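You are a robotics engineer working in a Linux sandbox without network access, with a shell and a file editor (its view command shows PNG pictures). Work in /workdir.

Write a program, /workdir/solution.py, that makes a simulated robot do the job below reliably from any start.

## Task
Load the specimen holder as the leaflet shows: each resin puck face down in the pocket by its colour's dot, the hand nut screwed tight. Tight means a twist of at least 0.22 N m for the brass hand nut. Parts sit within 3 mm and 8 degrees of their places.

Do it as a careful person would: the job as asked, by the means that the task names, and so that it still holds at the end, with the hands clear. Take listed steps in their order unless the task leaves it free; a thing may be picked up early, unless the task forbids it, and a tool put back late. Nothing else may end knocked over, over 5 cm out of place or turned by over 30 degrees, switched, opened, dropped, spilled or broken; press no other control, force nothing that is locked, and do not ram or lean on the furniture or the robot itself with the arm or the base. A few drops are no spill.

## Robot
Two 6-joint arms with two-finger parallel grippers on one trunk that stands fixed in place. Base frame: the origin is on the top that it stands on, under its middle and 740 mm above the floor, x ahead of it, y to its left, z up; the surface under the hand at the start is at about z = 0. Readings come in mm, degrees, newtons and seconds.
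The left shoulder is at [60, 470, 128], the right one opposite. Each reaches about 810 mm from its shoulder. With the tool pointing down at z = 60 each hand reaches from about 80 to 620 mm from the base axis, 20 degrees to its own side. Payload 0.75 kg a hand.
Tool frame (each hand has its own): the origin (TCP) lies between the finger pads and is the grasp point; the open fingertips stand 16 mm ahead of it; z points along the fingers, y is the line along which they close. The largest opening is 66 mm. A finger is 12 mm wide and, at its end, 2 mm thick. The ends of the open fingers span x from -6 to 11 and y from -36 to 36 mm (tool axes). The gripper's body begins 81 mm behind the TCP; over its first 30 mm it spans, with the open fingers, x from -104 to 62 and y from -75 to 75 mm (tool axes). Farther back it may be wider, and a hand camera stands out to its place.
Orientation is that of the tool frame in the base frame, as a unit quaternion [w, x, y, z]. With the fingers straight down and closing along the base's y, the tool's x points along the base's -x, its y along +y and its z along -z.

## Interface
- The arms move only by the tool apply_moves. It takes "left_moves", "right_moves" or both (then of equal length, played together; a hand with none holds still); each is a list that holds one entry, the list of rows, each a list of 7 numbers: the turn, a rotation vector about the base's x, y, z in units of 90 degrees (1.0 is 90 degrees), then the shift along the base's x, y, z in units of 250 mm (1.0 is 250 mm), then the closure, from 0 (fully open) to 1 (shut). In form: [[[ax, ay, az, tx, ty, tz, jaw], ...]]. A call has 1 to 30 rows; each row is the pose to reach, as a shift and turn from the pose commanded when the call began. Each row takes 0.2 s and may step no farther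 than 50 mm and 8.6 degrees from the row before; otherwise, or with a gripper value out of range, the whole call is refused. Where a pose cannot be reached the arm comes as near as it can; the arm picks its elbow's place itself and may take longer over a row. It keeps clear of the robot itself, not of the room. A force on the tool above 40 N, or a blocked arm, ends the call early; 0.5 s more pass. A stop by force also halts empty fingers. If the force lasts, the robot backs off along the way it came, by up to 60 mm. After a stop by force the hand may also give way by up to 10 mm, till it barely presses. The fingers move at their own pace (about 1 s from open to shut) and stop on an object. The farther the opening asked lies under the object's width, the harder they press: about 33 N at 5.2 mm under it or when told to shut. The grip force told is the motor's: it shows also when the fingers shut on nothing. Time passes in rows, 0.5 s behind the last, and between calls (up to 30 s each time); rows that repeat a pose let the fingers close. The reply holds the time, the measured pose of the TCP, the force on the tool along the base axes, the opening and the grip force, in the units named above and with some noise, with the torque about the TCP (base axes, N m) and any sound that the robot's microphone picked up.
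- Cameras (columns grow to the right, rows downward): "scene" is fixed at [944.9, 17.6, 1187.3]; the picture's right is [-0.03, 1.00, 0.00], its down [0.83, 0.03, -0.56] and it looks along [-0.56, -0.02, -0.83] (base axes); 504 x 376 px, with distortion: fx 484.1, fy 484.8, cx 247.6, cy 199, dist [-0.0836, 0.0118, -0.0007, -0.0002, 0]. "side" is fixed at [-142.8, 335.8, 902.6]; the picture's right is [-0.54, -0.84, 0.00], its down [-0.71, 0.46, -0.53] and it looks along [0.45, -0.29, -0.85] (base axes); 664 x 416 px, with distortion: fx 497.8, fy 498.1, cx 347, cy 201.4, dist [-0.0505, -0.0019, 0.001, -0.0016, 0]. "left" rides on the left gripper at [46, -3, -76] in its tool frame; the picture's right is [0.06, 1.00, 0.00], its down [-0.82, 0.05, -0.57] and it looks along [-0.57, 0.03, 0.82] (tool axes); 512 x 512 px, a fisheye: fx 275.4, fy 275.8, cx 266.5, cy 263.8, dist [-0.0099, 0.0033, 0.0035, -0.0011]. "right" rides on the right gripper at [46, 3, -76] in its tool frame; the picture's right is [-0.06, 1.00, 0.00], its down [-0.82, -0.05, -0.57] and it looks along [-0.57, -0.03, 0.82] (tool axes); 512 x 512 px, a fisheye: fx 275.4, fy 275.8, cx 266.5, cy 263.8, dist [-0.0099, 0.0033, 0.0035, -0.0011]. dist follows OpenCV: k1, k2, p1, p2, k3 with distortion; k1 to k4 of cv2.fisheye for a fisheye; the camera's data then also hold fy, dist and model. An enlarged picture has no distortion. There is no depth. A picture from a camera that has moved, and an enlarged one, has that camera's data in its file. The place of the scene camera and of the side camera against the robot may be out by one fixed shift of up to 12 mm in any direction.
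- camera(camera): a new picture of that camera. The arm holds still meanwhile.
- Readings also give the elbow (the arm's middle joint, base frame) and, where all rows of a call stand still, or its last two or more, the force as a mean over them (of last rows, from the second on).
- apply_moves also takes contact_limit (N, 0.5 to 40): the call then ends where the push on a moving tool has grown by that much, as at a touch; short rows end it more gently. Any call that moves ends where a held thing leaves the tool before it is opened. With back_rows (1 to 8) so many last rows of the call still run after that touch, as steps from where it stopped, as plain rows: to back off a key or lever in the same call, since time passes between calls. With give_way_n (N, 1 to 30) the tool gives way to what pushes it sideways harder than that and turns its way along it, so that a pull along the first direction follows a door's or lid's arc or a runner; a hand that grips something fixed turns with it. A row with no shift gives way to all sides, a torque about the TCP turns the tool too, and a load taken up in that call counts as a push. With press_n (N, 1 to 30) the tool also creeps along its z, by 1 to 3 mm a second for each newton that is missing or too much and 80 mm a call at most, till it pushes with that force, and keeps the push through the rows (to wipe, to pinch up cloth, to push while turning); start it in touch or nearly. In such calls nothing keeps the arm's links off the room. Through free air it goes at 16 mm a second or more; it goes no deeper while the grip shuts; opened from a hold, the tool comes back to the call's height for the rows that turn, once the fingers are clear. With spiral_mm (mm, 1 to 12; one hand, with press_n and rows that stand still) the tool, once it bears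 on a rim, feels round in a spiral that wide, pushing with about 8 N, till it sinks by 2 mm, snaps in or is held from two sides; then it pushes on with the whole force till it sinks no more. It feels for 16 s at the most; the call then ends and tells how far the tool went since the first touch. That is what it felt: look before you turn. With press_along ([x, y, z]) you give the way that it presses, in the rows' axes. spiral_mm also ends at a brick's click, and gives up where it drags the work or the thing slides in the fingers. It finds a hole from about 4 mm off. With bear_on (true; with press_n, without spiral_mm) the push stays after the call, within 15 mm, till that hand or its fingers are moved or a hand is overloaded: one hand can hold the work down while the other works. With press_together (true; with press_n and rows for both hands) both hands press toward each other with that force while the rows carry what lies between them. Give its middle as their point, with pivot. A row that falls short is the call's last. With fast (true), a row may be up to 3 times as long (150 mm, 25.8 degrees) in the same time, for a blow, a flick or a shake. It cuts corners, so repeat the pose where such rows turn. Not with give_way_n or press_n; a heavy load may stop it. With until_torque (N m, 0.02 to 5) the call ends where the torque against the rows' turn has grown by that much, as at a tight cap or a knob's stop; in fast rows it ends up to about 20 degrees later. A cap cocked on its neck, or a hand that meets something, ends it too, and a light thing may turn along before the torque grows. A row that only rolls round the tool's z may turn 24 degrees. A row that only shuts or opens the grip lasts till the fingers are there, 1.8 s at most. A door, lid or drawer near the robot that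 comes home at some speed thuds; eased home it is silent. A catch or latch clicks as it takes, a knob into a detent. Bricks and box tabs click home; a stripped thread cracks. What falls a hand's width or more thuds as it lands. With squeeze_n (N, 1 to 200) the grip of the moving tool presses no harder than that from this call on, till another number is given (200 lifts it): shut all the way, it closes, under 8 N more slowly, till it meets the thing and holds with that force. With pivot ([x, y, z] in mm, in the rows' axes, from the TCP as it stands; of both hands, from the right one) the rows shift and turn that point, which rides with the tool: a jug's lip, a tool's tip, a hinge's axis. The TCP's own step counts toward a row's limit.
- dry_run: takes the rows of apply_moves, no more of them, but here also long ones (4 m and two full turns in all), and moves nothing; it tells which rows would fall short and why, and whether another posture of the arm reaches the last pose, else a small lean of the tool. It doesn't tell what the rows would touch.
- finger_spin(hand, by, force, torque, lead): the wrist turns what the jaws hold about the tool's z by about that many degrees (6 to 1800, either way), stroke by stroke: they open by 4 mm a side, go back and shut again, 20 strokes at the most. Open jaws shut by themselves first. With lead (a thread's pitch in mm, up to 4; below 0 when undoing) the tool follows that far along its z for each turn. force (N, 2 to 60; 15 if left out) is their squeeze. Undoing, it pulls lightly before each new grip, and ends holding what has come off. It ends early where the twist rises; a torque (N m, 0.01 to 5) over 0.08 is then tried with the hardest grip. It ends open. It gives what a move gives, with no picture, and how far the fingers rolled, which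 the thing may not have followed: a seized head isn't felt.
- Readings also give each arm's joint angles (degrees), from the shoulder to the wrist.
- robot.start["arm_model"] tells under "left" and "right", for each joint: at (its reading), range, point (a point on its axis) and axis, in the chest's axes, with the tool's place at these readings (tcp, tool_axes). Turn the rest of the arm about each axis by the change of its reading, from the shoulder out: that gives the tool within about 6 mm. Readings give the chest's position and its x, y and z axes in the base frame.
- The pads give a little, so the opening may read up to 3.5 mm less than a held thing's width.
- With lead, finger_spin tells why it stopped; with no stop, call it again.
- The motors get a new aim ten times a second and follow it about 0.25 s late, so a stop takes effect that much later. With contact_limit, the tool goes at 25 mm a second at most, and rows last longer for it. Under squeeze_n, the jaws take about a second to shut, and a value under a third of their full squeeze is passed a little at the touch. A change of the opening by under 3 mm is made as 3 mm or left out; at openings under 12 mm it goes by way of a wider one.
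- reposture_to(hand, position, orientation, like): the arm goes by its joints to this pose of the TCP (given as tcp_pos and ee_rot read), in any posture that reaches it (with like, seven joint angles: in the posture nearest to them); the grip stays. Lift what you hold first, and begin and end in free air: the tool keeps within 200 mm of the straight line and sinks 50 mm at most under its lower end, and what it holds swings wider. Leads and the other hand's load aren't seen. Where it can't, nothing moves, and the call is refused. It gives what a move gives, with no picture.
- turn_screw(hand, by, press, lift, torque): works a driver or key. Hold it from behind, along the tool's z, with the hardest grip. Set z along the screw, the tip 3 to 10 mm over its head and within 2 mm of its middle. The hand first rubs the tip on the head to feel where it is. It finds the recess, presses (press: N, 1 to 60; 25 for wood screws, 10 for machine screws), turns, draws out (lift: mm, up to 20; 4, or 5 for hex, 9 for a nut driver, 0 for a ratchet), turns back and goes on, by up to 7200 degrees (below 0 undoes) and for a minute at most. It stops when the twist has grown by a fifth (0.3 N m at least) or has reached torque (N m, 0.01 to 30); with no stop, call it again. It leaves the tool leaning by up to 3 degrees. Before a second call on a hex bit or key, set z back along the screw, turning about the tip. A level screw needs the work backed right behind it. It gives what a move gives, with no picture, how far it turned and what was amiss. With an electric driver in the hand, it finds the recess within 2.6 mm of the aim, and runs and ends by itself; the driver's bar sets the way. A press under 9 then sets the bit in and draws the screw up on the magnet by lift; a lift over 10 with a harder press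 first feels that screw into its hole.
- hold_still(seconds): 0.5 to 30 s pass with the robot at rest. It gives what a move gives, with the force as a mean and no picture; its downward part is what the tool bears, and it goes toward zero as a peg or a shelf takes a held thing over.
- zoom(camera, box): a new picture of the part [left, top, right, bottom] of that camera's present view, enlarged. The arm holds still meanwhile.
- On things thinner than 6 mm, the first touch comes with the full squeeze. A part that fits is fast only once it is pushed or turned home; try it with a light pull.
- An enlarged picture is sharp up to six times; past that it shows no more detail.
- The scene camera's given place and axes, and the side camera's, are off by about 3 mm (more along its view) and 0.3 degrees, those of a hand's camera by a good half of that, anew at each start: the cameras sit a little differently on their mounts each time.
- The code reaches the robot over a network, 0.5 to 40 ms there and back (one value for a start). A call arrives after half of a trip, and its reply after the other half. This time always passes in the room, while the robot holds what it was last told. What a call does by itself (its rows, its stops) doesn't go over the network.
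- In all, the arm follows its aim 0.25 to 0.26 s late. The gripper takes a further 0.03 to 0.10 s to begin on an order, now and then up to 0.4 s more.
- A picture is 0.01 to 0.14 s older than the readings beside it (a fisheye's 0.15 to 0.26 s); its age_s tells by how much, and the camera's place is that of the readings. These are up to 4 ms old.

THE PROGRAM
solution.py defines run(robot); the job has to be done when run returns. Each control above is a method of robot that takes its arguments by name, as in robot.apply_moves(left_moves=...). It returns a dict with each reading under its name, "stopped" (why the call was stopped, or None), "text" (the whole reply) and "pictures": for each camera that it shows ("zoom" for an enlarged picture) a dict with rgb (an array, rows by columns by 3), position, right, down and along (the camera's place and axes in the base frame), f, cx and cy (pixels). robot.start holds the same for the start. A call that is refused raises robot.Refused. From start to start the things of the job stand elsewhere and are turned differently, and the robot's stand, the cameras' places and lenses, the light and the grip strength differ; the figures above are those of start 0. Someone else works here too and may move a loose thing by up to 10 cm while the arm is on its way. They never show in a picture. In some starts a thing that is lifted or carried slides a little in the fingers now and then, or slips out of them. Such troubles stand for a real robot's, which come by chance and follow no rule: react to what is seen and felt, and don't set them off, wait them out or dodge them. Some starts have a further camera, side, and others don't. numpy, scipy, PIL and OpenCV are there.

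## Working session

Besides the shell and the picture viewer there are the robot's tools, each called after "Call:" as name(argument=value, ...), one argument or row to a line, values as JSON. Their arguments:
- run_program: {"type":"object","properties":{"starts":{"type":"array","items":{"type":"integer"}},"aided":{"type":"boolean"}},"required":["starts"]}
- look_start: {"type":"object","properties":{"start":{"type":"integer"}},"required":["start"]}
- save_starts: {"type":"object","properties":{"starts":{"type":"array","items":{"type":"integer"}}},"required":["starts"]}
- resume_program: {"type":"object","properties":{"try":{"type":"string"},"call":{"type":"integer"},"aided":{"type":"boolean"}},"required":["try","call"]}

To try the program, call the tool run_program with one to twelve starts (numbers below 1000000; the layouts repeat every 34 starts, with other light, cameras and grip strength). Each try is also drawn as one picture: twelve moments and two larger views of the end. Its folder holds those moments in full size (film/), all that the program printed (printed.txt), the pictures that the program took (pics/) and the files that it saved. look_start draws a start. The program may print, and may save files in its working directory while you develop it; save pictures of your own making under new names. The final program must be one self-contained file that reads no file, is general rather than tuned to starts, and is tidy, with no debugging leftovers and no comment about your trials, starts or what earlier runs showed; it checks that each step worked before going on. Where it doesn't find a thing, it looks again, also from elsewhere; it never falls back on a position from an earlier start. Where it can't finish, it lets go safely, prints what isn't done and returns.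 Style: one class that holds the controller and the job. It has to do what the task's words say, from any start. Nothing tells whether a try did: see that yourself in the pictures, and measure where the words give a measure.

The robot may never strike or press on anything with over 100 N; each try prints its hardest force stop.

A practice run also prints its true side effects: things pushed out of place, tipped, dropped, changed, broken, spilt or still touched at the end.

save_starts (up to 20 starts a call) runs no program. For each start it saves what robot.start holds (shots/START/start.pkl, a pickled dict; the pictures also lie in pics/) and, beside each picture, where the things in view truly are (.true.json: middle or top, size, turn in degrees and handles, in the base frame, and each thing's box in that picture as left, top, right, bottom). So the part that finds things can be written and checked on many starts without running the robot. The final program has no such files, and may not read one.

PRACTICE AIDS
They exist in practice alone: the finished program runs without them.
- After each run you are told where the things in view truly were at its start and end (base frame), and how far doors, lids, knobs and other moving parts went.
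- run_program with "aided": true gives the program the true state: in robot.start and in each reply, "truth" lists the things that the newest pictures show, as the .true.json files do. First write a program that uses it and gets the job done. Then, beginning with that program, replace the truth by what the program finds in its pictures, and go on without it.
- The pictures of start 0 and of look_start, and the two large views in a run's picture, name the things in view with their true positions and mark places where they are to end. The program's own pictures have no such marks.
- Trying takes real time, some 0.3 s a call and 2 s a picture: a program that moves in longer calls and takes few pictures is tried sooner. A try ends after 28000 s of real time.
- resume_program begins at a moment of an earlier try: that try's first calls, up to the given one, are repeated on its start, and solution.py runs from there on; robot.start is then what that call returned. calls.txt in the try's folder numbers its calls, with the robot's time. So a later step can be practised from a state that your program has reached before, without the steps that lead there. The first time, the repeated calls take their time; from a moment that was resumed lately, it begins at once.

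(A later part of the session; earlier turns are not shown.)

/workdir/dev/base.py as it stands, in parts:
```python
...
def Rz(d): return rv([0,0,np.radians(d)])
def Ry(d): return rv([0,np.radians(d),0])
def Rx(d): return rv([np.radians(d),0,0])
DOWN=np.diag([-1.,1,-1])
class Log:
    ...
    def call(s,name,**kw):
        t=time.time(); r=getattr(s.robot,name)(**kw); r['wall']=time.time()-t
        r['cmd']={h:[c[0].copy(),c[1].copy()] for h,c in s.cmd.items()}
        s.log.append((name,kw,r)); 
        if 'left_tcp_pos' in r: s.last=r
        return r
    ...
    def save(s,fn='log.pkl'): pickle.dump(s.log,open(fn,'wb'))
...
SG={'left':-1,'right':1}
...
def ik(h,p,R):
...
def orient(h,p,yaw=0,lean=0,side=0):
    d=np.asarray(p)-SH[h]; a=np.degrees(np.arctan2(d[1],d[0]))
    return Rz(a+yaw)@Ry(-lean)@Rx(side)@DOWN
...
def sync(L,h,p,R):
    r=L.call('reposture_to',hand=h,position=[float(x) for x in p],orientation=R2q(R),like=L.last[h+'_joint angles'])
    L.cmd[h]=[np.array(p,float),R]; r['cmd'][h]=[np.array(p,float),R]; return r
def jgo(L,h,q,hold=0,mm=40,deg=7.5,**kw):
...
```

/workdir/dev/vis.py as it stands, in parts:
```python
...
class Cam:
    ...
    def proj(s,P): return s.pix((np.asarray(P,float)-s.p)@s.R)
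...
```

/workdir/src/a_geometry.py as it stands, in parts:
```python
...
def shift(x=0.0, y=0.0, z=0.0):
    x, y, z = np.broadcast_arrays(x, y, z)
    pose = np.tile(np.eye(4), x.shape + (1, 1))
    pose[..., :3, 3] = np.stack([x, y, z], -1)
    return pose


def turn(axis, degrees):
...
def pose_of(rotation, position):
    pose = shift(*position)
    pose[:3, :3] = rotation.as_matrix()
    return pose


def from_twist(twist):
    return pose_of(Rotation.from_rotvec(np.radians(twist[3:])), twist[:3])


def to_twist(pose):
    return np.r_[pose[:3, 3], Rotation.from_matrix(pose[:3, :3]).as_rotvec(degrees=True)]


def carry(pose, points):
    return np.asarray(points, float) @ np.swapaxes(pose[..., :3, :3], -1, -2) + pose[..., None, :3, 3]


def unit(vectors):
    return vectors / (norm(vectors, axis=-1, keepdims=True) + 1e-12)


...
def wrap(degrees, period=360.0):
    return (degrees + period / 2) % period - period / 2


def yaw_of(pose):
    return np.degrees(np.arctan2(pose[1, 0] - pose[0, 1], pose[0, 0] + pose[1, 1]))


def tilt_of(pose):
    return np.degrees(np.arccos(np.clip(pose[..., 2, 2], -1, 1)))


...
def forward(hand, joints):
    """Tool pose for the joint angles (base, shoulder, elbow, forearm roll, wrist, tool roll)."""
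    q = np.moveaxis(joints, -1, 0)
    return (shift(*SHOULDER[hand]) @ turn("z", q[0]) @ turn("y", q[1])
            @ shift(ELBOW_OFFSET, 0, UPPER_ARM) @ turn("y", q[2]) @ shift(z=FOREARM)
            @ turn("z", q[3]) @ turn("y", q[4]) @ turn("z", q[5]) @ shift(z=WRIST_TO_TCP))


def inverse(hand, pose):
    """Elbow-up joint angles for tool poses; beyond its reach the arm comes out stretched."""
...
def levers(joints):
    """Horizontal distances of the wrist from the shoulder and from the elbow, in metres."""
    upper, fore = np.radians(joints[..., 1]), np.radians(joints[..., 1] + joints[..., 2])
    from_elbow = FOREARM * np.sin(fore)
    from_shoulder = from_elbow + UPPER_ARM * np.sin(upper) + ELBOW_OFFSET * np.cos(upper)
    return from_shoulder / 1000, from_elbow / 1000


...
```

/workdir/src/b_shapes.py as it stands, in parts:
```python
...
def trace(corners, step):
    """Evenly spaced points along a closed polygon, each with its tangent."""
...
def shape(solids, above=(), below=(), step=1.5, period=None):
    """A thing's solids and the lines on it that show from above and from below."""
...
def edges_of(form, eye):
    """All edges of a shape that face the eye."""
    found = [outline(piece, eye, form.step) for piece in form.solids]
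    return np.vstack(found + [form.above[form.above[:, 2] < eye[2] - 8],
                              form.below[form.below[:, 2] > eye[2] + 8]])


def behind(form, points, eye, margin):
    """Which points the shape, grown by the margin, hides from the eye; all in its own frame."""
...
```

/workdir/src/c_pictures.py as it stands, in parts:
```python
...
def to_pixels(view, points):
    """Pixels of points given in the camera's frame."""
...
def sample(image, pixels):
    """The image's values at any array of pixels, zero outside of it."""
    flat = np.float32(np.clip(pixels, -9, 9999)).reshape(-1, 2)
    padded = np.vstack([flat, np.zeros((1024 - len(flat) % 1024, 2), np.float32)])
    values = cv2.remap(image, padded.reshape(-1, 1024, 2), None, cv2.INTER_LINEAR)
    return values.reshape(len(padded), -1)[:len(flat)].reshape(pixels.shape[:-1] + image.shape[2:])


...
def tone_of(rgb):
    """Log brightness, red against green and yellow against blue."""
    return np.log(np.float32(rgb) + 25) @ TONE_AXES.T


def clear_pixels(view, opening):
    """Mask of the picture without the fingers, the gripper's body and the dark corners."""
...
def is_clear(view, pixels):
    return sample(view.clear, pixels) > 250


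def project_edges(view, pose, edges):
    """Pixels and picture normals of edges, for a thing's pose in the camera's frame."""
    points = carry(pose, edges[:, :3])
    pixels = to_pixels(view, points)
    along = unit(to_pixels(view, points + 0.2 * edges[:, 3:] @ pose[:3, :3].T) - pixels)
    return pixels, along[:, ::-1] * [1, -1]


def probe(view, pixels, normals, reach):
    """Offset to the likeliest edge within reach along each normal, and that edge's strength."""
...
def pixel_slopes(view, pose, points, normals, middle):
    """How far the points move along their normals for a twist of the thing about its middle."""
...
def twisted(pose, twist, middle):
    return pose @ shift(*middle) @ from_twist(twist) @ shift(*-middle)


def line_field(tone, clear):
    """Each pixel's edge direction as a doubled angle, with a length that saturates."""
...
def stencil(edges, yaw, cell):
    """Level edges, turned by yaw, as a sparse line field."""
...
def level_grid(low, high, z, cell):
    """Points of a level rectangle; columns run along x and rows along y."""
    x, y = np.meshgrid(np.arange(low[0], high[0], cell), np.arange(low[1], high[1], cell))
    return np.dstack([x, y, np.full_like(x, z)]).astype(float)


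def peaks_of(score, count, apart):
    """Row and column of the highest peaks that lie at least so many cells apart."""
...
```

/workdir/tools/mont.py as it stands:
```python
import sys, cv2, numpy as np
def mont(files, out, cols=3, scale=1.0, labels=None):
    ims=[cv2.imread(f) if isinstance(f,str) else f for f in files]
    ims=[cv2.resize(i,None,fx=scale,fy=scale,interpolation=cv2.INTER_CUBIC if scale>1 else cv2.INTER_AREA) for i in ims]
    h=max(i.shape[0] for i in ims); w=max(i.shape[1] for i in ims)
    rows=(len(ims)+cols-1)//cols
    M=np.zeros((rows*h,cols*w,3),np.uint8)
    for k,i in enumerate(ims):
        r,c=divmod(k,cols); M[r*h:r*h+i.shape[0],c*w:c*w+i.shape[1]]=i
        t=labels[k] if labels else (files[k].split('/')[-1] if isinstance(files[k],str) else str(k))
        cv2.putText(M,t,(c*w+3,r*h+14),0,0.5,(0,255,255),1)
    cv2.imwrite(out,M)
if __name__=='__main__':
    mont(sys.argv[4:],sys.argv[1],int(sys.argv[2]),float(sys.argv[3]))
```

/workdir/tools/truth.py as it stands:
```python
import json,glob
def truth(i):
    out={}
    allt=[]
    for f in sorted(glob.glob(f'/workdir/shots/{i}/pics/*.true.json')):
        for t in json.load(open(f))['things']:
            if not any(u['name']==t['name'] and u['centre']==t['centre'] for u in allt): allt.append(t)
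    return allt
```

```bash
cd /workdir && cat > src/d_class.py <<'E'


# ------------------------------------------------------------------ the controller and the job

BENCH = np.array([[100.0, -500.0], [540.0, 500.0]])
LARGE = {"base": 0.0, "disc": BOARD_TOP, "plate": BOARD_TOP}

# Spread of an arm's unknown errors: joint zeros, the camera's seat and two sags under own weight.
ERROR_SPREAD = np.array([1.5, 1.5, 1.5, 3, 3, 3, 1.5, 1.5, 1.5, 0.2, 0.2, 0.2, 0.7, 0.7])


class GiveUp(Exception):
    """A step that cannot be done."""


class Loader:
    def __init__(self, robot):
        self.robot = robot
        self.reading = robot.start
        self.things = {}
        self.arms = {}
        for hand in HANDS:
            mount = inv(self.read_pose(hand)) @ self.picture_pose(robot.start["pictures"][hand])
            self.arms[hand] = Record(mount=mount, error=np.zeros(len(ERROR_SPREAD)), command=None,
                                     closure=0.0, lag=np.zeros((2, 6)), white=None, held=None, grip=None)

    # -------------------------------------------------------------- where the hands and cameras are

    def read_pose(self, hand):
        w, x, y, z = self.reading[hand + "_ee_rot"]
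        return pose_of(Rotation.from_quat([x, y, z, w]), self.reading[hand + "_tcp_pos"])

    @staticmethod
    def picture_pose(picture):
        axes = np.column_stack([picture["right"], picture["down"], picture["along"]])
        return pose_of(Rotation.from_matrix(axes), picture["position"])

    def joint_errors(self, hand, joints):
        error = self.arms[hand].error
        errors = error[:6] + 0 * joints
        errors[..., 1:3] += error[12:] * np.stack(levers(joints), -1)
        return errors

    def true_pose(self, hand, joints):
        return forward(hand, joints + self.joint_errors(hand, joints))

    def joints_for(self, hand, pose):
        """The joint readings at which the tool truly has this pose."""
        joints = inverse(hand, pose)
        return joints - self.joint_errors(hand, joints - self.arms[hand].error[:6])

    def joints(self, hand):
        return inverse(hand, self.read_pose(hand))

    def tool(self, hand):
        return self.true_pose(hand, self.joints(hand))

    def camera_seat(self, hand):
        return self.arms[hand].mount @ from_twist(self.arms[hand].error[6:12])

    def eye(self, view):
        return self.true_pose(view.hand, view.joints) @ self.camera_seat(view.hand)

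    def make_view(self, hand, picture):
        tool = self.picture_pose(picture) @ inv(self.arms[hand].mount)
        fisheye = np.r_[picture["dist"][::-1], 1] if picture.get("model") == "fisheye" else None
        view = Record(hand=hand, rgb=picture["rgb"], joints=inverse(hand, tool), fisheye=fisheye,
                      focal=np.array([picture["f"], picture.get("fy", picture["f"])]),
                      centre=np.array([picture["cx"], picture["cy"]]), mount=self.camera_seat(hand))
        view.clear = clear_pixels(view, self.reading[hand + "_opening"])
        return view

    def pixels(self, view, points):
        return to_pixels(view, carry(inv(self.eye(view)), points))
E
cat > src/e_fit.py <<'E'

    # -------------------------------------------------------------- fitting shapes to pictures

    def hidden(self, points, eye, but):
        """Which points the known things hide from the eye."""
        hidden = np.zeros(len(points), bool)
        for name, thing in self.things.items():
            if name != but:
                back = inv(thing.pose)
                hidden |= behind(thing.form, carry(back, points), carry(back, [eye])[0], thing.margin)
        return hidden

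    def measure(self, name, form, pose, view, reach):
        """Offsets in mm from the shape's visible edges to the edges in one view."""
        eye = self.eye(view)
        seen = inv(eye) @ pose
        origin = inv(seen)[:3, 3]
        edges = edges_of(form, origin)
        edges = edges[~behind(form, edges[:, :3], origin, -0.45)]
        total = len(edges)
        pixels, normals = project_edges(view, seen, edges)
        keep = is_clear(view, pixels) & ~self.hidden(carry(pose, edges[:, :3]), eye[:3, 3], name)
        if keep.sum() < 8:
            return None
        points, pixels, normals = edges[keep, :3], pixels[keep], normals[keep]
        scale = view.focal[0] / np.median(norm(points - origin, axis=1))
        offsets, strength = probe(view, pixels, normals, max(2.0, reach * scale))
        return Record(offsets=offsets / scale, trust=strength ** 2 / (strength ** 2 + 0.05 ** 2),
                      slopes=pixel_slopes(view, seen, points, normals, form.middle) / scale,
                      noise=np.hypot(0.5 / scale, 0.15), reach=max(2.0 / scale, reach),
                      share=len(points) / total, pixels=pixels)

    def fit(self, name, form, pose, views, spread, reaches, slack=0.5):
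        """Pull a pose onto the edges in the views.

        The spread tells how far each part of the pose may be off, and the slack how far each
        view's own place may be. Gives the pose, the share of edges that agree and how much of
        the shape was in sight.
        """
        weights = np.r_[spread, np.full(3 * len(views), slack)] ** -2.0
        state = np.zeros(len(weights))
        for reach in reaches:
            now = twisted(pose, state[:6], form.middle)
            seen = [(k, self.measure(name, form, now @ shift(*state[6 + 3 * k:9 + 3 * k]), view, reach))
                    for k, view in enumerate(views)]
            seen = [(k, edges) for k, edges in seen if edges]
            if not seen:
                return Record(pose=pose, quality=0.0, share=0.0)
            slopes = np.vstack([np.hstack([e.slopes, np.kron(np.eye(len(views))[k], e.slopes[:, :3])])
                                for k, e in seen])
            offsets = np.concatenate([e.offsets for _, e in seen])
            trust = np.concatenate([e.trust for _, e in seen])
            noise, span, worth = np.vstack([np.tile([e.noise, e.reach, 30 * e.share / len(e.offsets)],
                                                    (len(e.offsets), 1)) for _, e in seen]).T
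            step = np.zeros(len(state))
            for width in (span / 2, span / 3, span / 4, span / 4):
                weight = worth * trust / noise ** 2 / (1 + ((offsets - slopes @ step) / width) ** 2) ** 2
                information = (slopes.T * weight) @ slopes
                step = np.linalg.solve(information + np.diag(weights),
                                       (slopes.T * weight) @ offsets - weights * state)
            state += step
        agree = trust * (abs(offsets - slopes @ step) < 1.8 * noise)
        return Record(pose=twisted(pose, state[:6], form.middle), quality=np.average(agree, weights=worth),
                      share=sum(e.share for _, e in seen), information=information[:6, :6])

    def plan_view(self, view, grid):
        """Tones of the grid's points in a view, and where they are in plain sight."""
        eye = self.eye(view)
        pixels = to_pixels(view, carry(inv(eye), grid))
        steep = unit(eye[:3, 3] - grid)[..., 2] > 0.55
        return tone_of(sample(view.rgb, pixels)), is_clear(view, pixels) & steep

    def match_level(self, form, views, area, foot, yaws, sizes=(1,), count=1, apart=40):
        """Likely poses of a large flat thing that has its middle within the area."""
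        body, cell = form.solids[0], 2.0
        edges = np.vstack([trace(rim(body.radius, body.high, half=body.half), form.step),
                           form.above[form.above[:, 2] == body.high]])
        border = body.radius + norm(body.half) + 10
        grid = level_grid(area[0] - border, area[1] + border, foot + body.high, cell)
        plans = [self.plan_view(view, grid) for view in views]
        field = sum(line_field(*plan) for plan in plans) / np.maximum(sum(c for _, c in plans), 1)[..., None]
        field = cv2.GaussianBlur(np.float32(field), (0, 0), 1.3)
        best, turned = np.full(grid.shape[:2], -1.0), np.zeros(grid.shape[:2])
        for yaw in yaws:
            for size in sizes:
                pattern = stencil(edges, yaw, cell / size)
                half = len(pattern) // 2
                score = cv2.matchTemplate(np.pad(field, [(half, half)] * 2 + [(0, 0)]), pattern, cv2.TM_CCORR)
                turned[score > best] = yaw
                best = np.maximum(best, score)
        best[((grid[..., :2] < area[0]) | (grid[..., :2] > area[1])).any(-1)] = -1
        return [shift(*grid[at][:2], foot) @ turn("z", turned[at]) for at in peaks_of(best, count, apart / cell)]

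    # -------------------------------------------------------------- calibration

    def sight(self, name, view, search):
        """A large part's pose in one camera's frame, however wrong that camera's place is."""
        form = SHAPES[name]
        if name not in self.things:
            guesses = self.match_level(form, [view], BENCH + [[80, 100], [-80, -100]], LARGE[name],
                                       np.arange(0, form.period, 5), (0.94, 1, 1.06), count=2)
        elif search:
            pose = self.things[name].pose
            guesses = self.match_level(form, [view], pose[:2, 3] + np.array([[-55], [55]]), LARGE[name],
                                       yaw_of(pose) + np.arange(-8, 9, 4), (0.95, 1, 1.05))
        else:
            guesses = [self.things[name].pose]
        reaches = (8, 8, 6, 5, 4, 3, 2, 1.5, 1) if search else (4, 3, 2, 1.5, 1)
        fits = [self.fit(name, form, guess, [view], [20, 20, 20, 6, 6, 6], reaches, 0.01) for guess in guesses]
        best = max(fits, key=lambda fit: fit.quality * min(fit.share, 0.7))
        if best.quality < 0.6 or best.share < 0.6 or tilt_of(best.pose) > 12:
            return None
        if name not in self.things:
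            self.add(name, name, shift(*best.pose[:2, 3], LARGE[name]) @ turn("z", yaw_of(best.pose)))
        spread = inv(best.information + 1e-3 * np.eye(6)) + np.diag([0.3, 0.3, 0.3, 0.15, 0.15, 0.1]) ** 2
        return Record(name=name, view=view, seen=inv(self.eye(view)) @ best.pose,
                      whiten=np.linalg.cholesky(inv(spread)).T)

    def calibrate(self, sightings):
        """Find the arms' errors and the large parts' places that explain all the sightings."""
        names = sorted({sighting.name for sighting in sightings})
        size = len(ERROR_SPREAD)

        def residuals(values):
            for k, hand in enumerate(HANDS):
                self.arms[hand].error = values[k * size:(k + 1) * size]
            places = values[2 * size:].reshape(-1, 4)
            for name, (x, y, z, yaw) in zip(names, places):
                self.things[name].pose = shift(x, y, z) @ turn("z", yaw)
            eyes = {id(s.view): s.view for s in sightings}
            eyes = {key: self.eye(view) for key, view in eyes.items()}
            rows = [values[:2 * size] / np.tile(ERROR_SPREAD, 2),
                    np.arcsinh(4 * (places[:, 2] - [LARGE[name] for name in names]))]
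            for s in sightings:
                form, pose = SHAPES[s.name], self.things[s.name].pose
                seen = eyes[id(s.view)] @ s.seen @ shift(*form.middle)
                apart = yaw_of(seen) - yaw_of(pose)
                alike = pose @ turn("z", apart - wrap(apart, form.period)) @ shift(*form.middle)
                miss = s.whiten @ to_twist(inv(seen) @ alike)
                rows.append(miss / (1 + miss @ miss / 16) ** 0.4)
            return np.concatenate(rows)

        start = np.concatenate([self.arms[hand].error for hand in HANDS]
                               + [np.r_[self.things[n].pose[:3, 3], yaw_of(self.things[n].pose)] for n in names])
        residuals(least_squares(residuals, start, method="lm", ftol=1e-4, max_nfev=12 * len(start)).x.copy())

    def add(self, name, kind, pose):
        self.things[name] = Record(kind=kind, form=SHAPES[kind], pose=pose, margin=-0.5)
E
cat > tools/build.py <<'E'
import glob
open('/workdir/dev/prog.py','w').write(''.join(open(f).read() for f in sorted(glob.glob('/workdir/src/*.py'))))
E
cat > dev/off.py <<'E'
import os; os.environ['OMP_NUM_THREADS']='1'; os.environ['OPENBLAS_NUM_THREADS']='1'
import sys,pickle,time; sys.path[:0]=['/workdir/dev','/workdir/tools']
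import build
from prog import *
from mont import mont
from truth import truth
cv2.setNumThreads(1)
np.set_printoptions(precision=2,suppress=True,linewidth=170)
def load(run,cls=Loader):
    L=pickle.load(open(f'/workdir/runs/{run}/log.pkl','rb')); J=cls(Record(start=L[0][2])); V=[]
    for n,kw,r in L[1:]:
        if 'left_tcp_pos' in r: J.reading=r
        if n in('camera','zoom') and kw['camera'] in HANDS: V.append(J.make_view(kw['camera'],list(r['pictures'].values())[0]))
    return J,V
def overlay(J,v,scale=1,names=None,extra=()):
    im=cv2.resize(v.rgb[...,::-1],None,fx=scale,fy=scale,interpolation=cv2.INTER_CUBIC)
    for c in cv2.findContours(v.clear,cv2.RETR_LIST,cv2.CHAIN_APPROX_SIMPLE)[0]: cv2.polylines(im,[(c*scale).astype(int)],True,(0,120,0))
    for n,f,p in [(n,t.form,t.pose) for n,t in J.things.items() if names is None or n in names]+list(extra):
        m=J.measure(n,f,p,v,1)
        if m:
            for u in (m.pixels+.5)*scale-.5: im[int(round(u[1])),int(round(u[0]))]=(255,0,255)
    return im
E
cat > dev/t1.py <<'E'
from off import *
for run in sys.argv[1:]:
    J,V=load(run); t0=time.time(); S=[]; log=''
    for v in V:
        new=[s for n in LARGE for s in [J.sight(n,v,True)] if s]; S+=new; log+=''.join(s.name[0] for s in new)+'|'
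        if new: J.calibrate(S)
    t1=time.time()
    S=[s for v in V for n in LARGE if n in J.things for s in [J.sight(n,v,False)] if s]; J.calibrate(S)
    print(run,log,len(S),'t %.1f %.1f'%(t1-t0,time.time()-t1))
    for h in HANDS: print(' ',h,J.arms[h].error)
    T={t['name']:t for t in truth(int(run.split('start')[1])%34)}
    for n,k in (('base','levelling plate'),('disc','silver pocket disc'),('plate','blue pressure plate')):
        p=J.things[n].pose; print('  ',n,p[:3,3]-[*T[k]['centre'][:2],T[k]['foot_top_z'][0]],'%.1f'%wrap(yaw_of(p)-T[k]['yaw'],SHAPES[n].period),end='')
        R=np.array([to_twist(inv(J.eye(s.view)@s.seen)@p@turn('z',(lambda a:a-wrap(a,SHAPES[n].period))(yaw_of(J.eye(s.view)@s.seen)-yaw_of(p)))) for s in S if s.name==n]); print(' n',len(R),'mean',R.mean(0),'sd',R.std(0))
    mont([overlay(J,v) for v in V],'/workdir/v/a.png',4,.9)
E
cd dev && python3 t1.py 008_start{0,7,29,21,32,24}
```

```text
008_start0 bd|bdp|d||d|d|bp|bd|p|b|p|p| 18 t 10.7 1.2
  left [ 0.2  -0.39  0.11 -0.93 -0.7   3.33 -0.39 -0.42 -1.75 -0.01  0.04  0.05  0.39  0.04]
  right [-1.49 -0.57  0.4   2.28  0.79 -1.33  2.63  1.03 -0.75 -0.13 -0.05 -0.09  0.97 -0.04]
   base [ 0.98 -2.64  1.48] -0.9 n 6 mean [ 0.14  1.11  0.07  0.12 -0.11 -0.03] sd [0.52 1.53 1.47 0.7  0.12 0.24]
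   disc [ 1.86 -2.12 -0.01] 0.1 n 6 mean [-0.15  0.03  0.38 -0.07  0.16 -0.02] sd [0.57 0.32 0.54 0.4  0.34 0.07]
   plate [ 0.12 -2.27 -0.13] -0.6 n 6 mean [ 1.62  4.11  1.64 -0.28  0.15 -0.18] sd [3.17 7.58 2.48 0.63 0.63 0.31]
008_start7 bd|bdp|d|b|d|d|bp|bd|p|b|p|p| 19 t 9.5 0.9
  left [ 0.29 -0.38  0.3   0.63  0.54 -0.16  0.8  -0.07 -2.08 -0.14 -0.1  -0.09  0.44 -0.05]
  right [-0.44 -0.46  0.25  1.61 -0.79  1.68  0.64 -0.71 -2.68 -0.02 -0.04 -0.03  0.29  0.03]
   base [2.78 3.04 1.65] 0.4 n 6 mean [-0.36  0.03  0.35  0.25  0.04  0.02] sd [1.08 0.15 0.66 0.13 0.39 0.2 ]
   disc [ 1.65  3.49 -0.41] 0.3 n 7 mean [-0.64 -0.49  0.67  0.11  0.27  0.01] sd [1.41 1.29 0.75 0.24 0.16 0.21]
   plate [3.58 2.38 0.06] 0.5 n 6 mean [ 0.39  1.18  0.56 -0.15  0.22 -0.06] sd [0.76 2.97 1.09 0.29 0.54 0.24]
008_start29 bd|bp|d||d|d|p|bdp|p|b|p|p| 18 t 9.0 0.9
  left [-0.27 -0.27  0.35 -0.36 -0.08  1.52  0.28  0.79  0.24  0.   -0.16 -0.11 -0.23  0.13]
  right [-0.43 -0.44  0.42 -0.66  2.15 -1.92  0.8   0.84  0.47 -0.03  0.15  0.08  0.42 -0.03]
   base [-3.6  -2.89  1.46] -0.0 n 5 mean [-0.01  0.39  0.38 -0.16  0.12  0.02] sd [0.26 1.11 0.45 0.37 0.15 0.13]
   disc [-1.3  -2.67 -0.1 ] 0.0 n 6 mean [-0.62 -1.47  0.93 -0.14  0.37 -0.05] sd [0.99 2.84 0.9  0.35 0.22 0.14]
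   plate [-4.39 -3.67 -0.03] -0.7 n 7 mean [ 0.62  2.09  0.86 -0.09  0.12  0.05] sd [1.28 4.62 1.53 0.35 0.51 0.16]
008_start21 bd|bp|d|b|d|d|bp|bd|p|b|p|p| 18 t 10.3 1.1
  left [ 0.34 -0.47  0.49  0.65  0.11  3.73  1.25 -0.06 -1.07 -0.15  0.04  0.03  0.28  0.12]
  right [-1.17 -0.58  0.07  4.26 -1.   -0.76  1.17 -0.01 -0.13 -0.2   0.22  0.13  0.55  0.09]
   base [3.4  2.   0.15] 0.5 n 6 mean [ 0.06 -0.35  0.17  0.19  0.44  0.04] sd [0.44 1.13 0.39 0.46 0.28 0.23]
   disc [ 1.75  3.13 -1.66] 0.4 n 6 mean [-1.1  -0.82  0.96  0.29  0.35  0.17] sd [1.88 1.61 0.94 0.22 0.08 0.36]
   plate [4.32 2.91 0.06] 0.7 n 6 mean [ 0.31  1.72  0.56 -0.13 -0.14 -0.03] sd [0.68 3.19 1.33 0.44 0.33 0.18]
008_start32 d|bdp|d|b|d|d|p|bd|p|b|p|p| 17 t 8.6 1.3
  left [ 0.31  0.16 -0.34  0.51  1.84  1.43  1.45  0.68 -1.25  0.05  0.02 -0.01 -0.35  0.  ]
  right [ 0.48  0.04 -0.3  -1.22  0.69 -0.69  0.79 -0.02 -2.17  0.03  0.03  0.01  0.29 -0.03]
   base [-1.44  0.3   1.37] -0.1 n 4 mean [-0.15  0.47  0.51  0.03  0.25 -0.11] sd [0.23 1.84 0.44 0.44 0.18 0.27]
   disc [-2.58  0.93 -0.08] 0.4 n 7 mean [-0.34 -0.18  0.39  0.18  0.28  0.03] sd [0.84 0.73 0.62 0.38 0.15 0.15]
   plate [-0.17 -0.89 -0.04] 0.1 n 6 mean [ 0.77  2.6   1.17 -0.05  0.28 -0.04] sd [1.5  4.93 1.71 0.42 0.69 0.15]
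008_start24 d|bdp|d|d|d|d|bp|bd|p|b|p|p| 19 t 9.0 0.9
  left [-0.22  0.19 -0.28  1.34  0.75 -0.65  1.86 -0.39  1.38  0.01 -0.08 -0.09 -0.24  0.02]
  right [-0.15 -0.29 -0.15  0.11  0.42  2.32 -1.21 -0.56 -4.43 -0.02 -0.08 -0.02  0.26 -0.08]
   base [0.23 0.61 1.46] -0.4 n 5 mean [-0.02  0.11  0.46 -0.22  0.26  0.09] sd [0.18 1.32 0.29 0.51 0.21 0.14]
   disc [-0.16  1.09 -0.04] 0.3 n 8 mean [-0.67 -0.33  0.64  0.21  0.53  0.11] sd [1.6  1.25 0.87 0.37 0.16 0.46]
   plate [ 1.84 -0.27 -0.06] 0.4 n 6 mean [ 0.21  1.02  0.64  0.16 -0.23 -0.03] sd [0.47 1.55 0.71 0.44 0.58 0.29]
```

```bash
cd /workdir && cat > solution.py <<'E'
import sys, os; sys.path[:0]=['/workdir/dev','/workdir/tools']
from vis import *
from truth import truth
VIEWS=[(330,230,215,0,-8,0),(330,40,190,-60,0,0),(230,210,190,-135,-15,0),(250,330,170,-80,12,0),(390,260,180,50,-15,0),(330,150,130,-25,10,15)]
def run(robot):
    L=Log(robot); k=int(os.getcwd().split('start')[-1]); T={t['name']:t for t in truth(k)}
    for h in ('left','right'): p=[230,-420*SG[h],240]; sync(L,h,p,orient(h,p))
    for h in ('left','right'):
        m=-SG[h]
        for x,y,z,yaw,lean,side in VIEWS:
            jgo(L,h,ik(h,[x,m*y,z],Rz(m*yaw)@Ry(-lean)@Rx(m*side)@DOWN),hold=2); L.call('camera',camera=h)
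        for name in ('silver pocket disc' if h=='left' else 'blue pressure plate','levelling plate'):
            c=np.array(T[name]['centre'],float); c[2]=T[name]['foot_top_z'][0]+12
            for yaw,lean,d in ((0,-30,190),(-45,0,200),(-10,22,230),(-95,22,230)):
                R=Rz(m*yaw)@Ry(-lean)@DOWN; cam=c-R@np.array([-.5,0,.866])*d; p=cam-R@np.array([46,0,-76.]); p[2]=max(p[2],100 if 'lev' in name and lean<10 else 75)
                q=ik(h,p,R)
                if q is None or q[4]<8: continue
                jgo(L,h,q,hold=3); v=Cam(L.call('camera',camera=h)['pictures'][h]); u=v.proj(c); u=np.clip(u,140,370)
                L.call('zoom',camera=h,box=[int(x) for x in (u[0]-135,u[1]-135,u[0]+135,u[1]+135)])
                if lean>=0:
                  for P in (c+[0,0,50*('lev' in name)],c+Rz(m*yaw)@np.array([-62,0,-3])):
                    u=np.clip(v.proj(P),50,460); L.call('zoom',camera=h,box=[int(x) for x in (u[0]-43,u[1]-43,u[0]+43,u[1]+43)])
        p=[230,420*m,240]; jgo(L,h,ik(h,p,orient(h,p)))
    L.save()
E
```

```text
(no output)
```

Call:
run_program(
  starts=[7,8,33],
)

```text
start 7: the program ran to its end; ended at 94 s after 99 calls; force stops 0; side effects: none; picture: runs/009_start7/film.png
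truly, at the start (base frame, mm): levelling plate middle [313.0, -9.0, 38.0], turned 175.0 degrees; silver pocket disc middle [373.0, 201.0, 30.0], turned -90.0 degrees; brass drive pin middle [284.0, 346.0, 20.0], turned -108.0 degrees; brass drive pin middle [311.0, 363.0, 6.0], turned 180.0 degrees; brass drive pin middle [320.0, 312.0, 29.0], turned -90.0 degrees; red resin puck middle [266.0, -266.0, 30.0], turned -69.0 degrees; yellow resin puck middle [243.0, 157.0, 30.0], turned -90.0 degrees; green resin puck middle [191.0, 292.0, 18.0], turned -74.0 degrees; blue resin puck middle [258.0, -181.0, 30.0], turned 154.0 degrees; black resin puck middle [258.0, 209.0, 30.0], turned 52.0 degrees; white resin puck middle [215.0, -347.0, 30.0], turned -54.0 degrees; blue pressure plate middle [372.0, -217.0, 28.0], turned -89.0 degrees; brass hand nut middle [422.0, -329.0, 26.0], turned -89.0 degrees; grey specimen holder board middle [335.0, 225.0, 9.0], turned -90.0 degrees; beige specimen holder board middle [335.0, -246.0, 9.0], turned -89.0 degrees; specimen holder leaflet middle [591.0, 63.0, 133.0], turned -87.0 degrees
truly, at the end (base frame, mm): levelling plate middle [313.0, -9.0, 38.0], turned 175.0 degrees; silver pocket disc middle [373.0, 201.0, 30.0], turned -90.0 degrees; brass drive pin middle [284.0, 346.0, 20.0], turned -108.0 degrees; brass drive pin middle [311.0, 363.0, 6.0], turned 180.0 degrees; brass drive pin middle [320.0, 312.0, 29.0], turned -90.0 degrees; red resin puck middle [266.0, -266.0, 30.0], turned -69.0 degrees; yellow resin puck middle [243.0, 157.0, 30.0], turned -90.0 degrees; green resin puck middle [191.0, 292.0, 18.0], turned -74.0 degrees; blue resin puck middle [258.0, -181.0, 30.0], turned 154.0 degrees; black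 resin puck middle [258.0, 209.0, 30.0], turned 52.0 degrees; white resin puck middle [215.0, -347.0, 30.0], turned -54.0 degrees; blue pressure plate middle [372.0, -217.0, 28.0], turned -89.0 degrees; brass hand nut middle [422.0, -329.0, 26.0], turned -89.0 degrees; beige specimen holder board middle [335.0, -246.0, 9.0], turned -89.0 degrees; grey specimen holder board middle [335.0, 225.0, 9.0], turned -90.0 degrees; yellow polishing cloth middle [100.0, -733.0, 19.0], its own corners [[45.0, -735.0, 1.0], [100.0, -815.0, 1.0], [151.0, -812.0, 5.0], [89.0, -594.0, 1.0]], 27% lying open
SHORT ["row 6 (row 6: the arm would meet the robot's body; short by 8.0 mm and 4.0 degrees)"] None
SHORT ["row 6 (row 6: the arm would meet the robot's body; short by 6.0 mm and 3.0 degrees)"] None

start 8: the program ran to its end; ended at 92 s after 94 calls; force stops 0; side effects: none; picture: runs/009_start8/film.png
truly, at the start (base frame, mm): levelling plate middle [352.0, -6.0, 38.0], turned -162.0 degrees; silver pocket disc middle [373.0, 201.0, 30.0], turned -90.0 degrees; brass drive pin middle [430.0, 312.0, 29.0], turned -90.0 degrees; brass drive pin middle [385.0, 343.0, 20.0], turned -122.0 degrees; brass drive pin middle [320.0, 312.0, 29.0], turned -90.0 degrees; red resin puck middle [239.0, -259.0, 30.0], turned -88.0 degrees; yellow resin puck middle [243.0, 157.0, 30.0], turned -90.0 degrees; green resin puck middle [161.0, 254.0, 12.0], turned 172.0 degrees; blue resin puck middle [248.0, -167.0, 30.0], turned -154.0 degrees; black resin puck middle [243.0, 225.0, 30.0], turned -90.0 degrees; white resin puck middle [264.0, -339.0, 30.0], turned 15.0 degrees; blue pressure plate middle [367.0, -226.0, 28.0], turned -88.0 degrees; brass hand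 nut middle [366.0, -362.0, 26.0], turned 117.0 degrees; specimen holder leaflet middle [597.0, 12.0, 133.0], turned -92.0 degrees; beige specimen holder board middle [331.0, -255.0, 9.0], turned -88.0 degrees; grey specimen holder board middle [335.0, 225.0, 9.0], turned -90.0 degrees
truly, at the end (base frame, mm): levelling plate middle [352.0, -6.0, 38.0], turned -162.0 degrees; silver pocket disc middle [373.0, 201.0, 30.0], turned -90.0 degrees; brass drive pin middle [430.0, 312.0, 29.0], turned -90.0 degrees; brass drive pin middle [385.0, 343.0, 20.0], turned -122.0 degrees; brass drive pin middle [320.0, 312.0, 29.0], turned -90.0 degrees; red resin puck middle [239.0, -259.0, 30.0], turned -88.0 degrees; yellow resin puck middle [243.0, 157.0, 30.0], turned -90.0 degrees; green resin puck middle [161.0, 254.0, 12.0], turned 172.0 degrees; blue resin puck middle [248.0, -167.0, 30.0], turned -154.0 degrees; black resin puck middle [243.0, 225.0, 30.0], turned -90.0 degrees; white resin puck middle [264.0, -339.0, 30.0], turned 15.0 degrees; blue pressure plate middle [367.0, -226.0, 28.0], turned -88.0 degrees; brass hand nut middle [366.0, -362.0, 26.0], turned 117.0 degrees; beige specimen holder board middle [331.0, -255.0, 9.0], turned -88.0 degrees; grey specimen holder board middle [335.0, 225.0, 9.0], turned -90.0 degrees; yellow polishing cloth middle [100.0, -733.0, 19.0], its own corners [[45.0, -735.0, 1.0], [100.0, -815.0, 1.0], [151.0, -812.0, 5.0], [89.0, -594.0, 1.0]], 27% lying open

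start 33: the program ran to its end; ended at 97 s after 102 calls; force stops 0; side effects: none; picture: runs/009_start33/film.png
truly, at the start (base frame, mm): levelling plate middle [275.0, -10.0, 38.0], turned -180.0 degrees; silver pocket disc middle [373.0, 201.0, 30.0], turned -90.0 degrees; brass drive pin middle [455.0, 366.0, 6.0], turned -1.0 degrees; brass drive pin middle [309.0, 339.0, 29.0], turned 113.0 degrees; brass drive pin middle [320.0, 312.0, 29.0], turned -90.0 degrees; red resin puck middle [239.0, -239.0, 30.0], turned -88.0 degrees; yellow resin puck middle [254.0, 120.0, 30.0], turned -1.0 degrees; green resin puck middle [187.0, 286.0, 12.0], turned 180.0 degrees; blue resin puck middle [250.0, -181.0, 30.0], turned -157.0 degrees; black resin puck middle [255.0, 204.0, 30.0], turned -180.0 degrees; white resin puck middle [218.0, -332.0, 30.0], turned -164.0 degrees; blue pressure plate middle [368.0, -206.0, 28.0], turned -88.0 degrees; brass hand nut middle [495.0, -336.0, 8.0], turned 11.0 degrees; beige specimen holder board middle [331.0, -235.0, 9.0], turned -88.0 degrees; grey specimen holder board middle [335.0, 225.0, 9.0], turned -90.0 degrees; specimen holder leaflet middle [583.0, 117.0, 133.0], turned -89.0 degrees
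truly, at the end (base frame, mm): levelling plate middle [275.0, -10.0, 38.0], turned -180.0 degrees; silver pocket disc middle [373.0, 201.0, 30.0], turned -90.0 degrees; brass drive pin middle [455.0, 366.0, 6.0], turned -1.0 degrees; brass drive pin middle [309.0, 339.0, 29.0], turned 113.0 degrees; brass drive pin middle [320.0, 312.0, 29.0], turned -90.0 degrees; red resin puck middle [239.0, -239.0, 30.0], turned -88.0 degrees; yellow resin puck middle [254.0, 120.0, 30.0], turned -1.0 degrees; green resin puck middle [187.0, 286.0, 12.0], turned 180.0 degrees; blue resin puck middle [250.0, -181.0, 30.0], turned -157.0 degrees; black resin puck middle [255.0, 204.0, 30.0], turned -180.0 degrees; white resin puck middle [218.0, -332.0, 30.0], turned -164.0 degrees; blue pressure plate middle [368.0, -206.0, 28.0], turned -88.0 degrees; brass hand nut middle [495.0, -336.0, 8.0], turned 11.0 degrees; beige specimen holder board middle [331.0, -235.0, 9.0], turned -88.0 degrees; grey specimen holder board middle [335.0, 225.0, 9.0], turned -90.0 degrees; yellow polishing cloth middle [100.0, -733.0, 19.0], its own corners [[45.0, -735.0, 1.0], [100.0, -815.0, 1.0], [151.0, -812.0, 5.0], [89.0, -594.0, 1.0]], 27% lying open
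SHORT ["row 4 (row 4: the arm would meet the robot's body; short by 13.0 mm and 7.0 degrees)"] None
SHORT ["row 4 (row 4: the arm would meet the robot's body; short by 10.0 mm and 6.0 degrees)"] None
```

```bash
cd /workdir && python3 tools/mont.py v/a.png 5 0.75 $(ls runs/009_start7/pics/*zoom*.png | head -16| sed -n '2,16p') && python3 tools/mont.py v/b.png 5 0.75 $(ls runs/009_start33/pics/*zoom*.png | tail -15)
```

```text
(no output)
```

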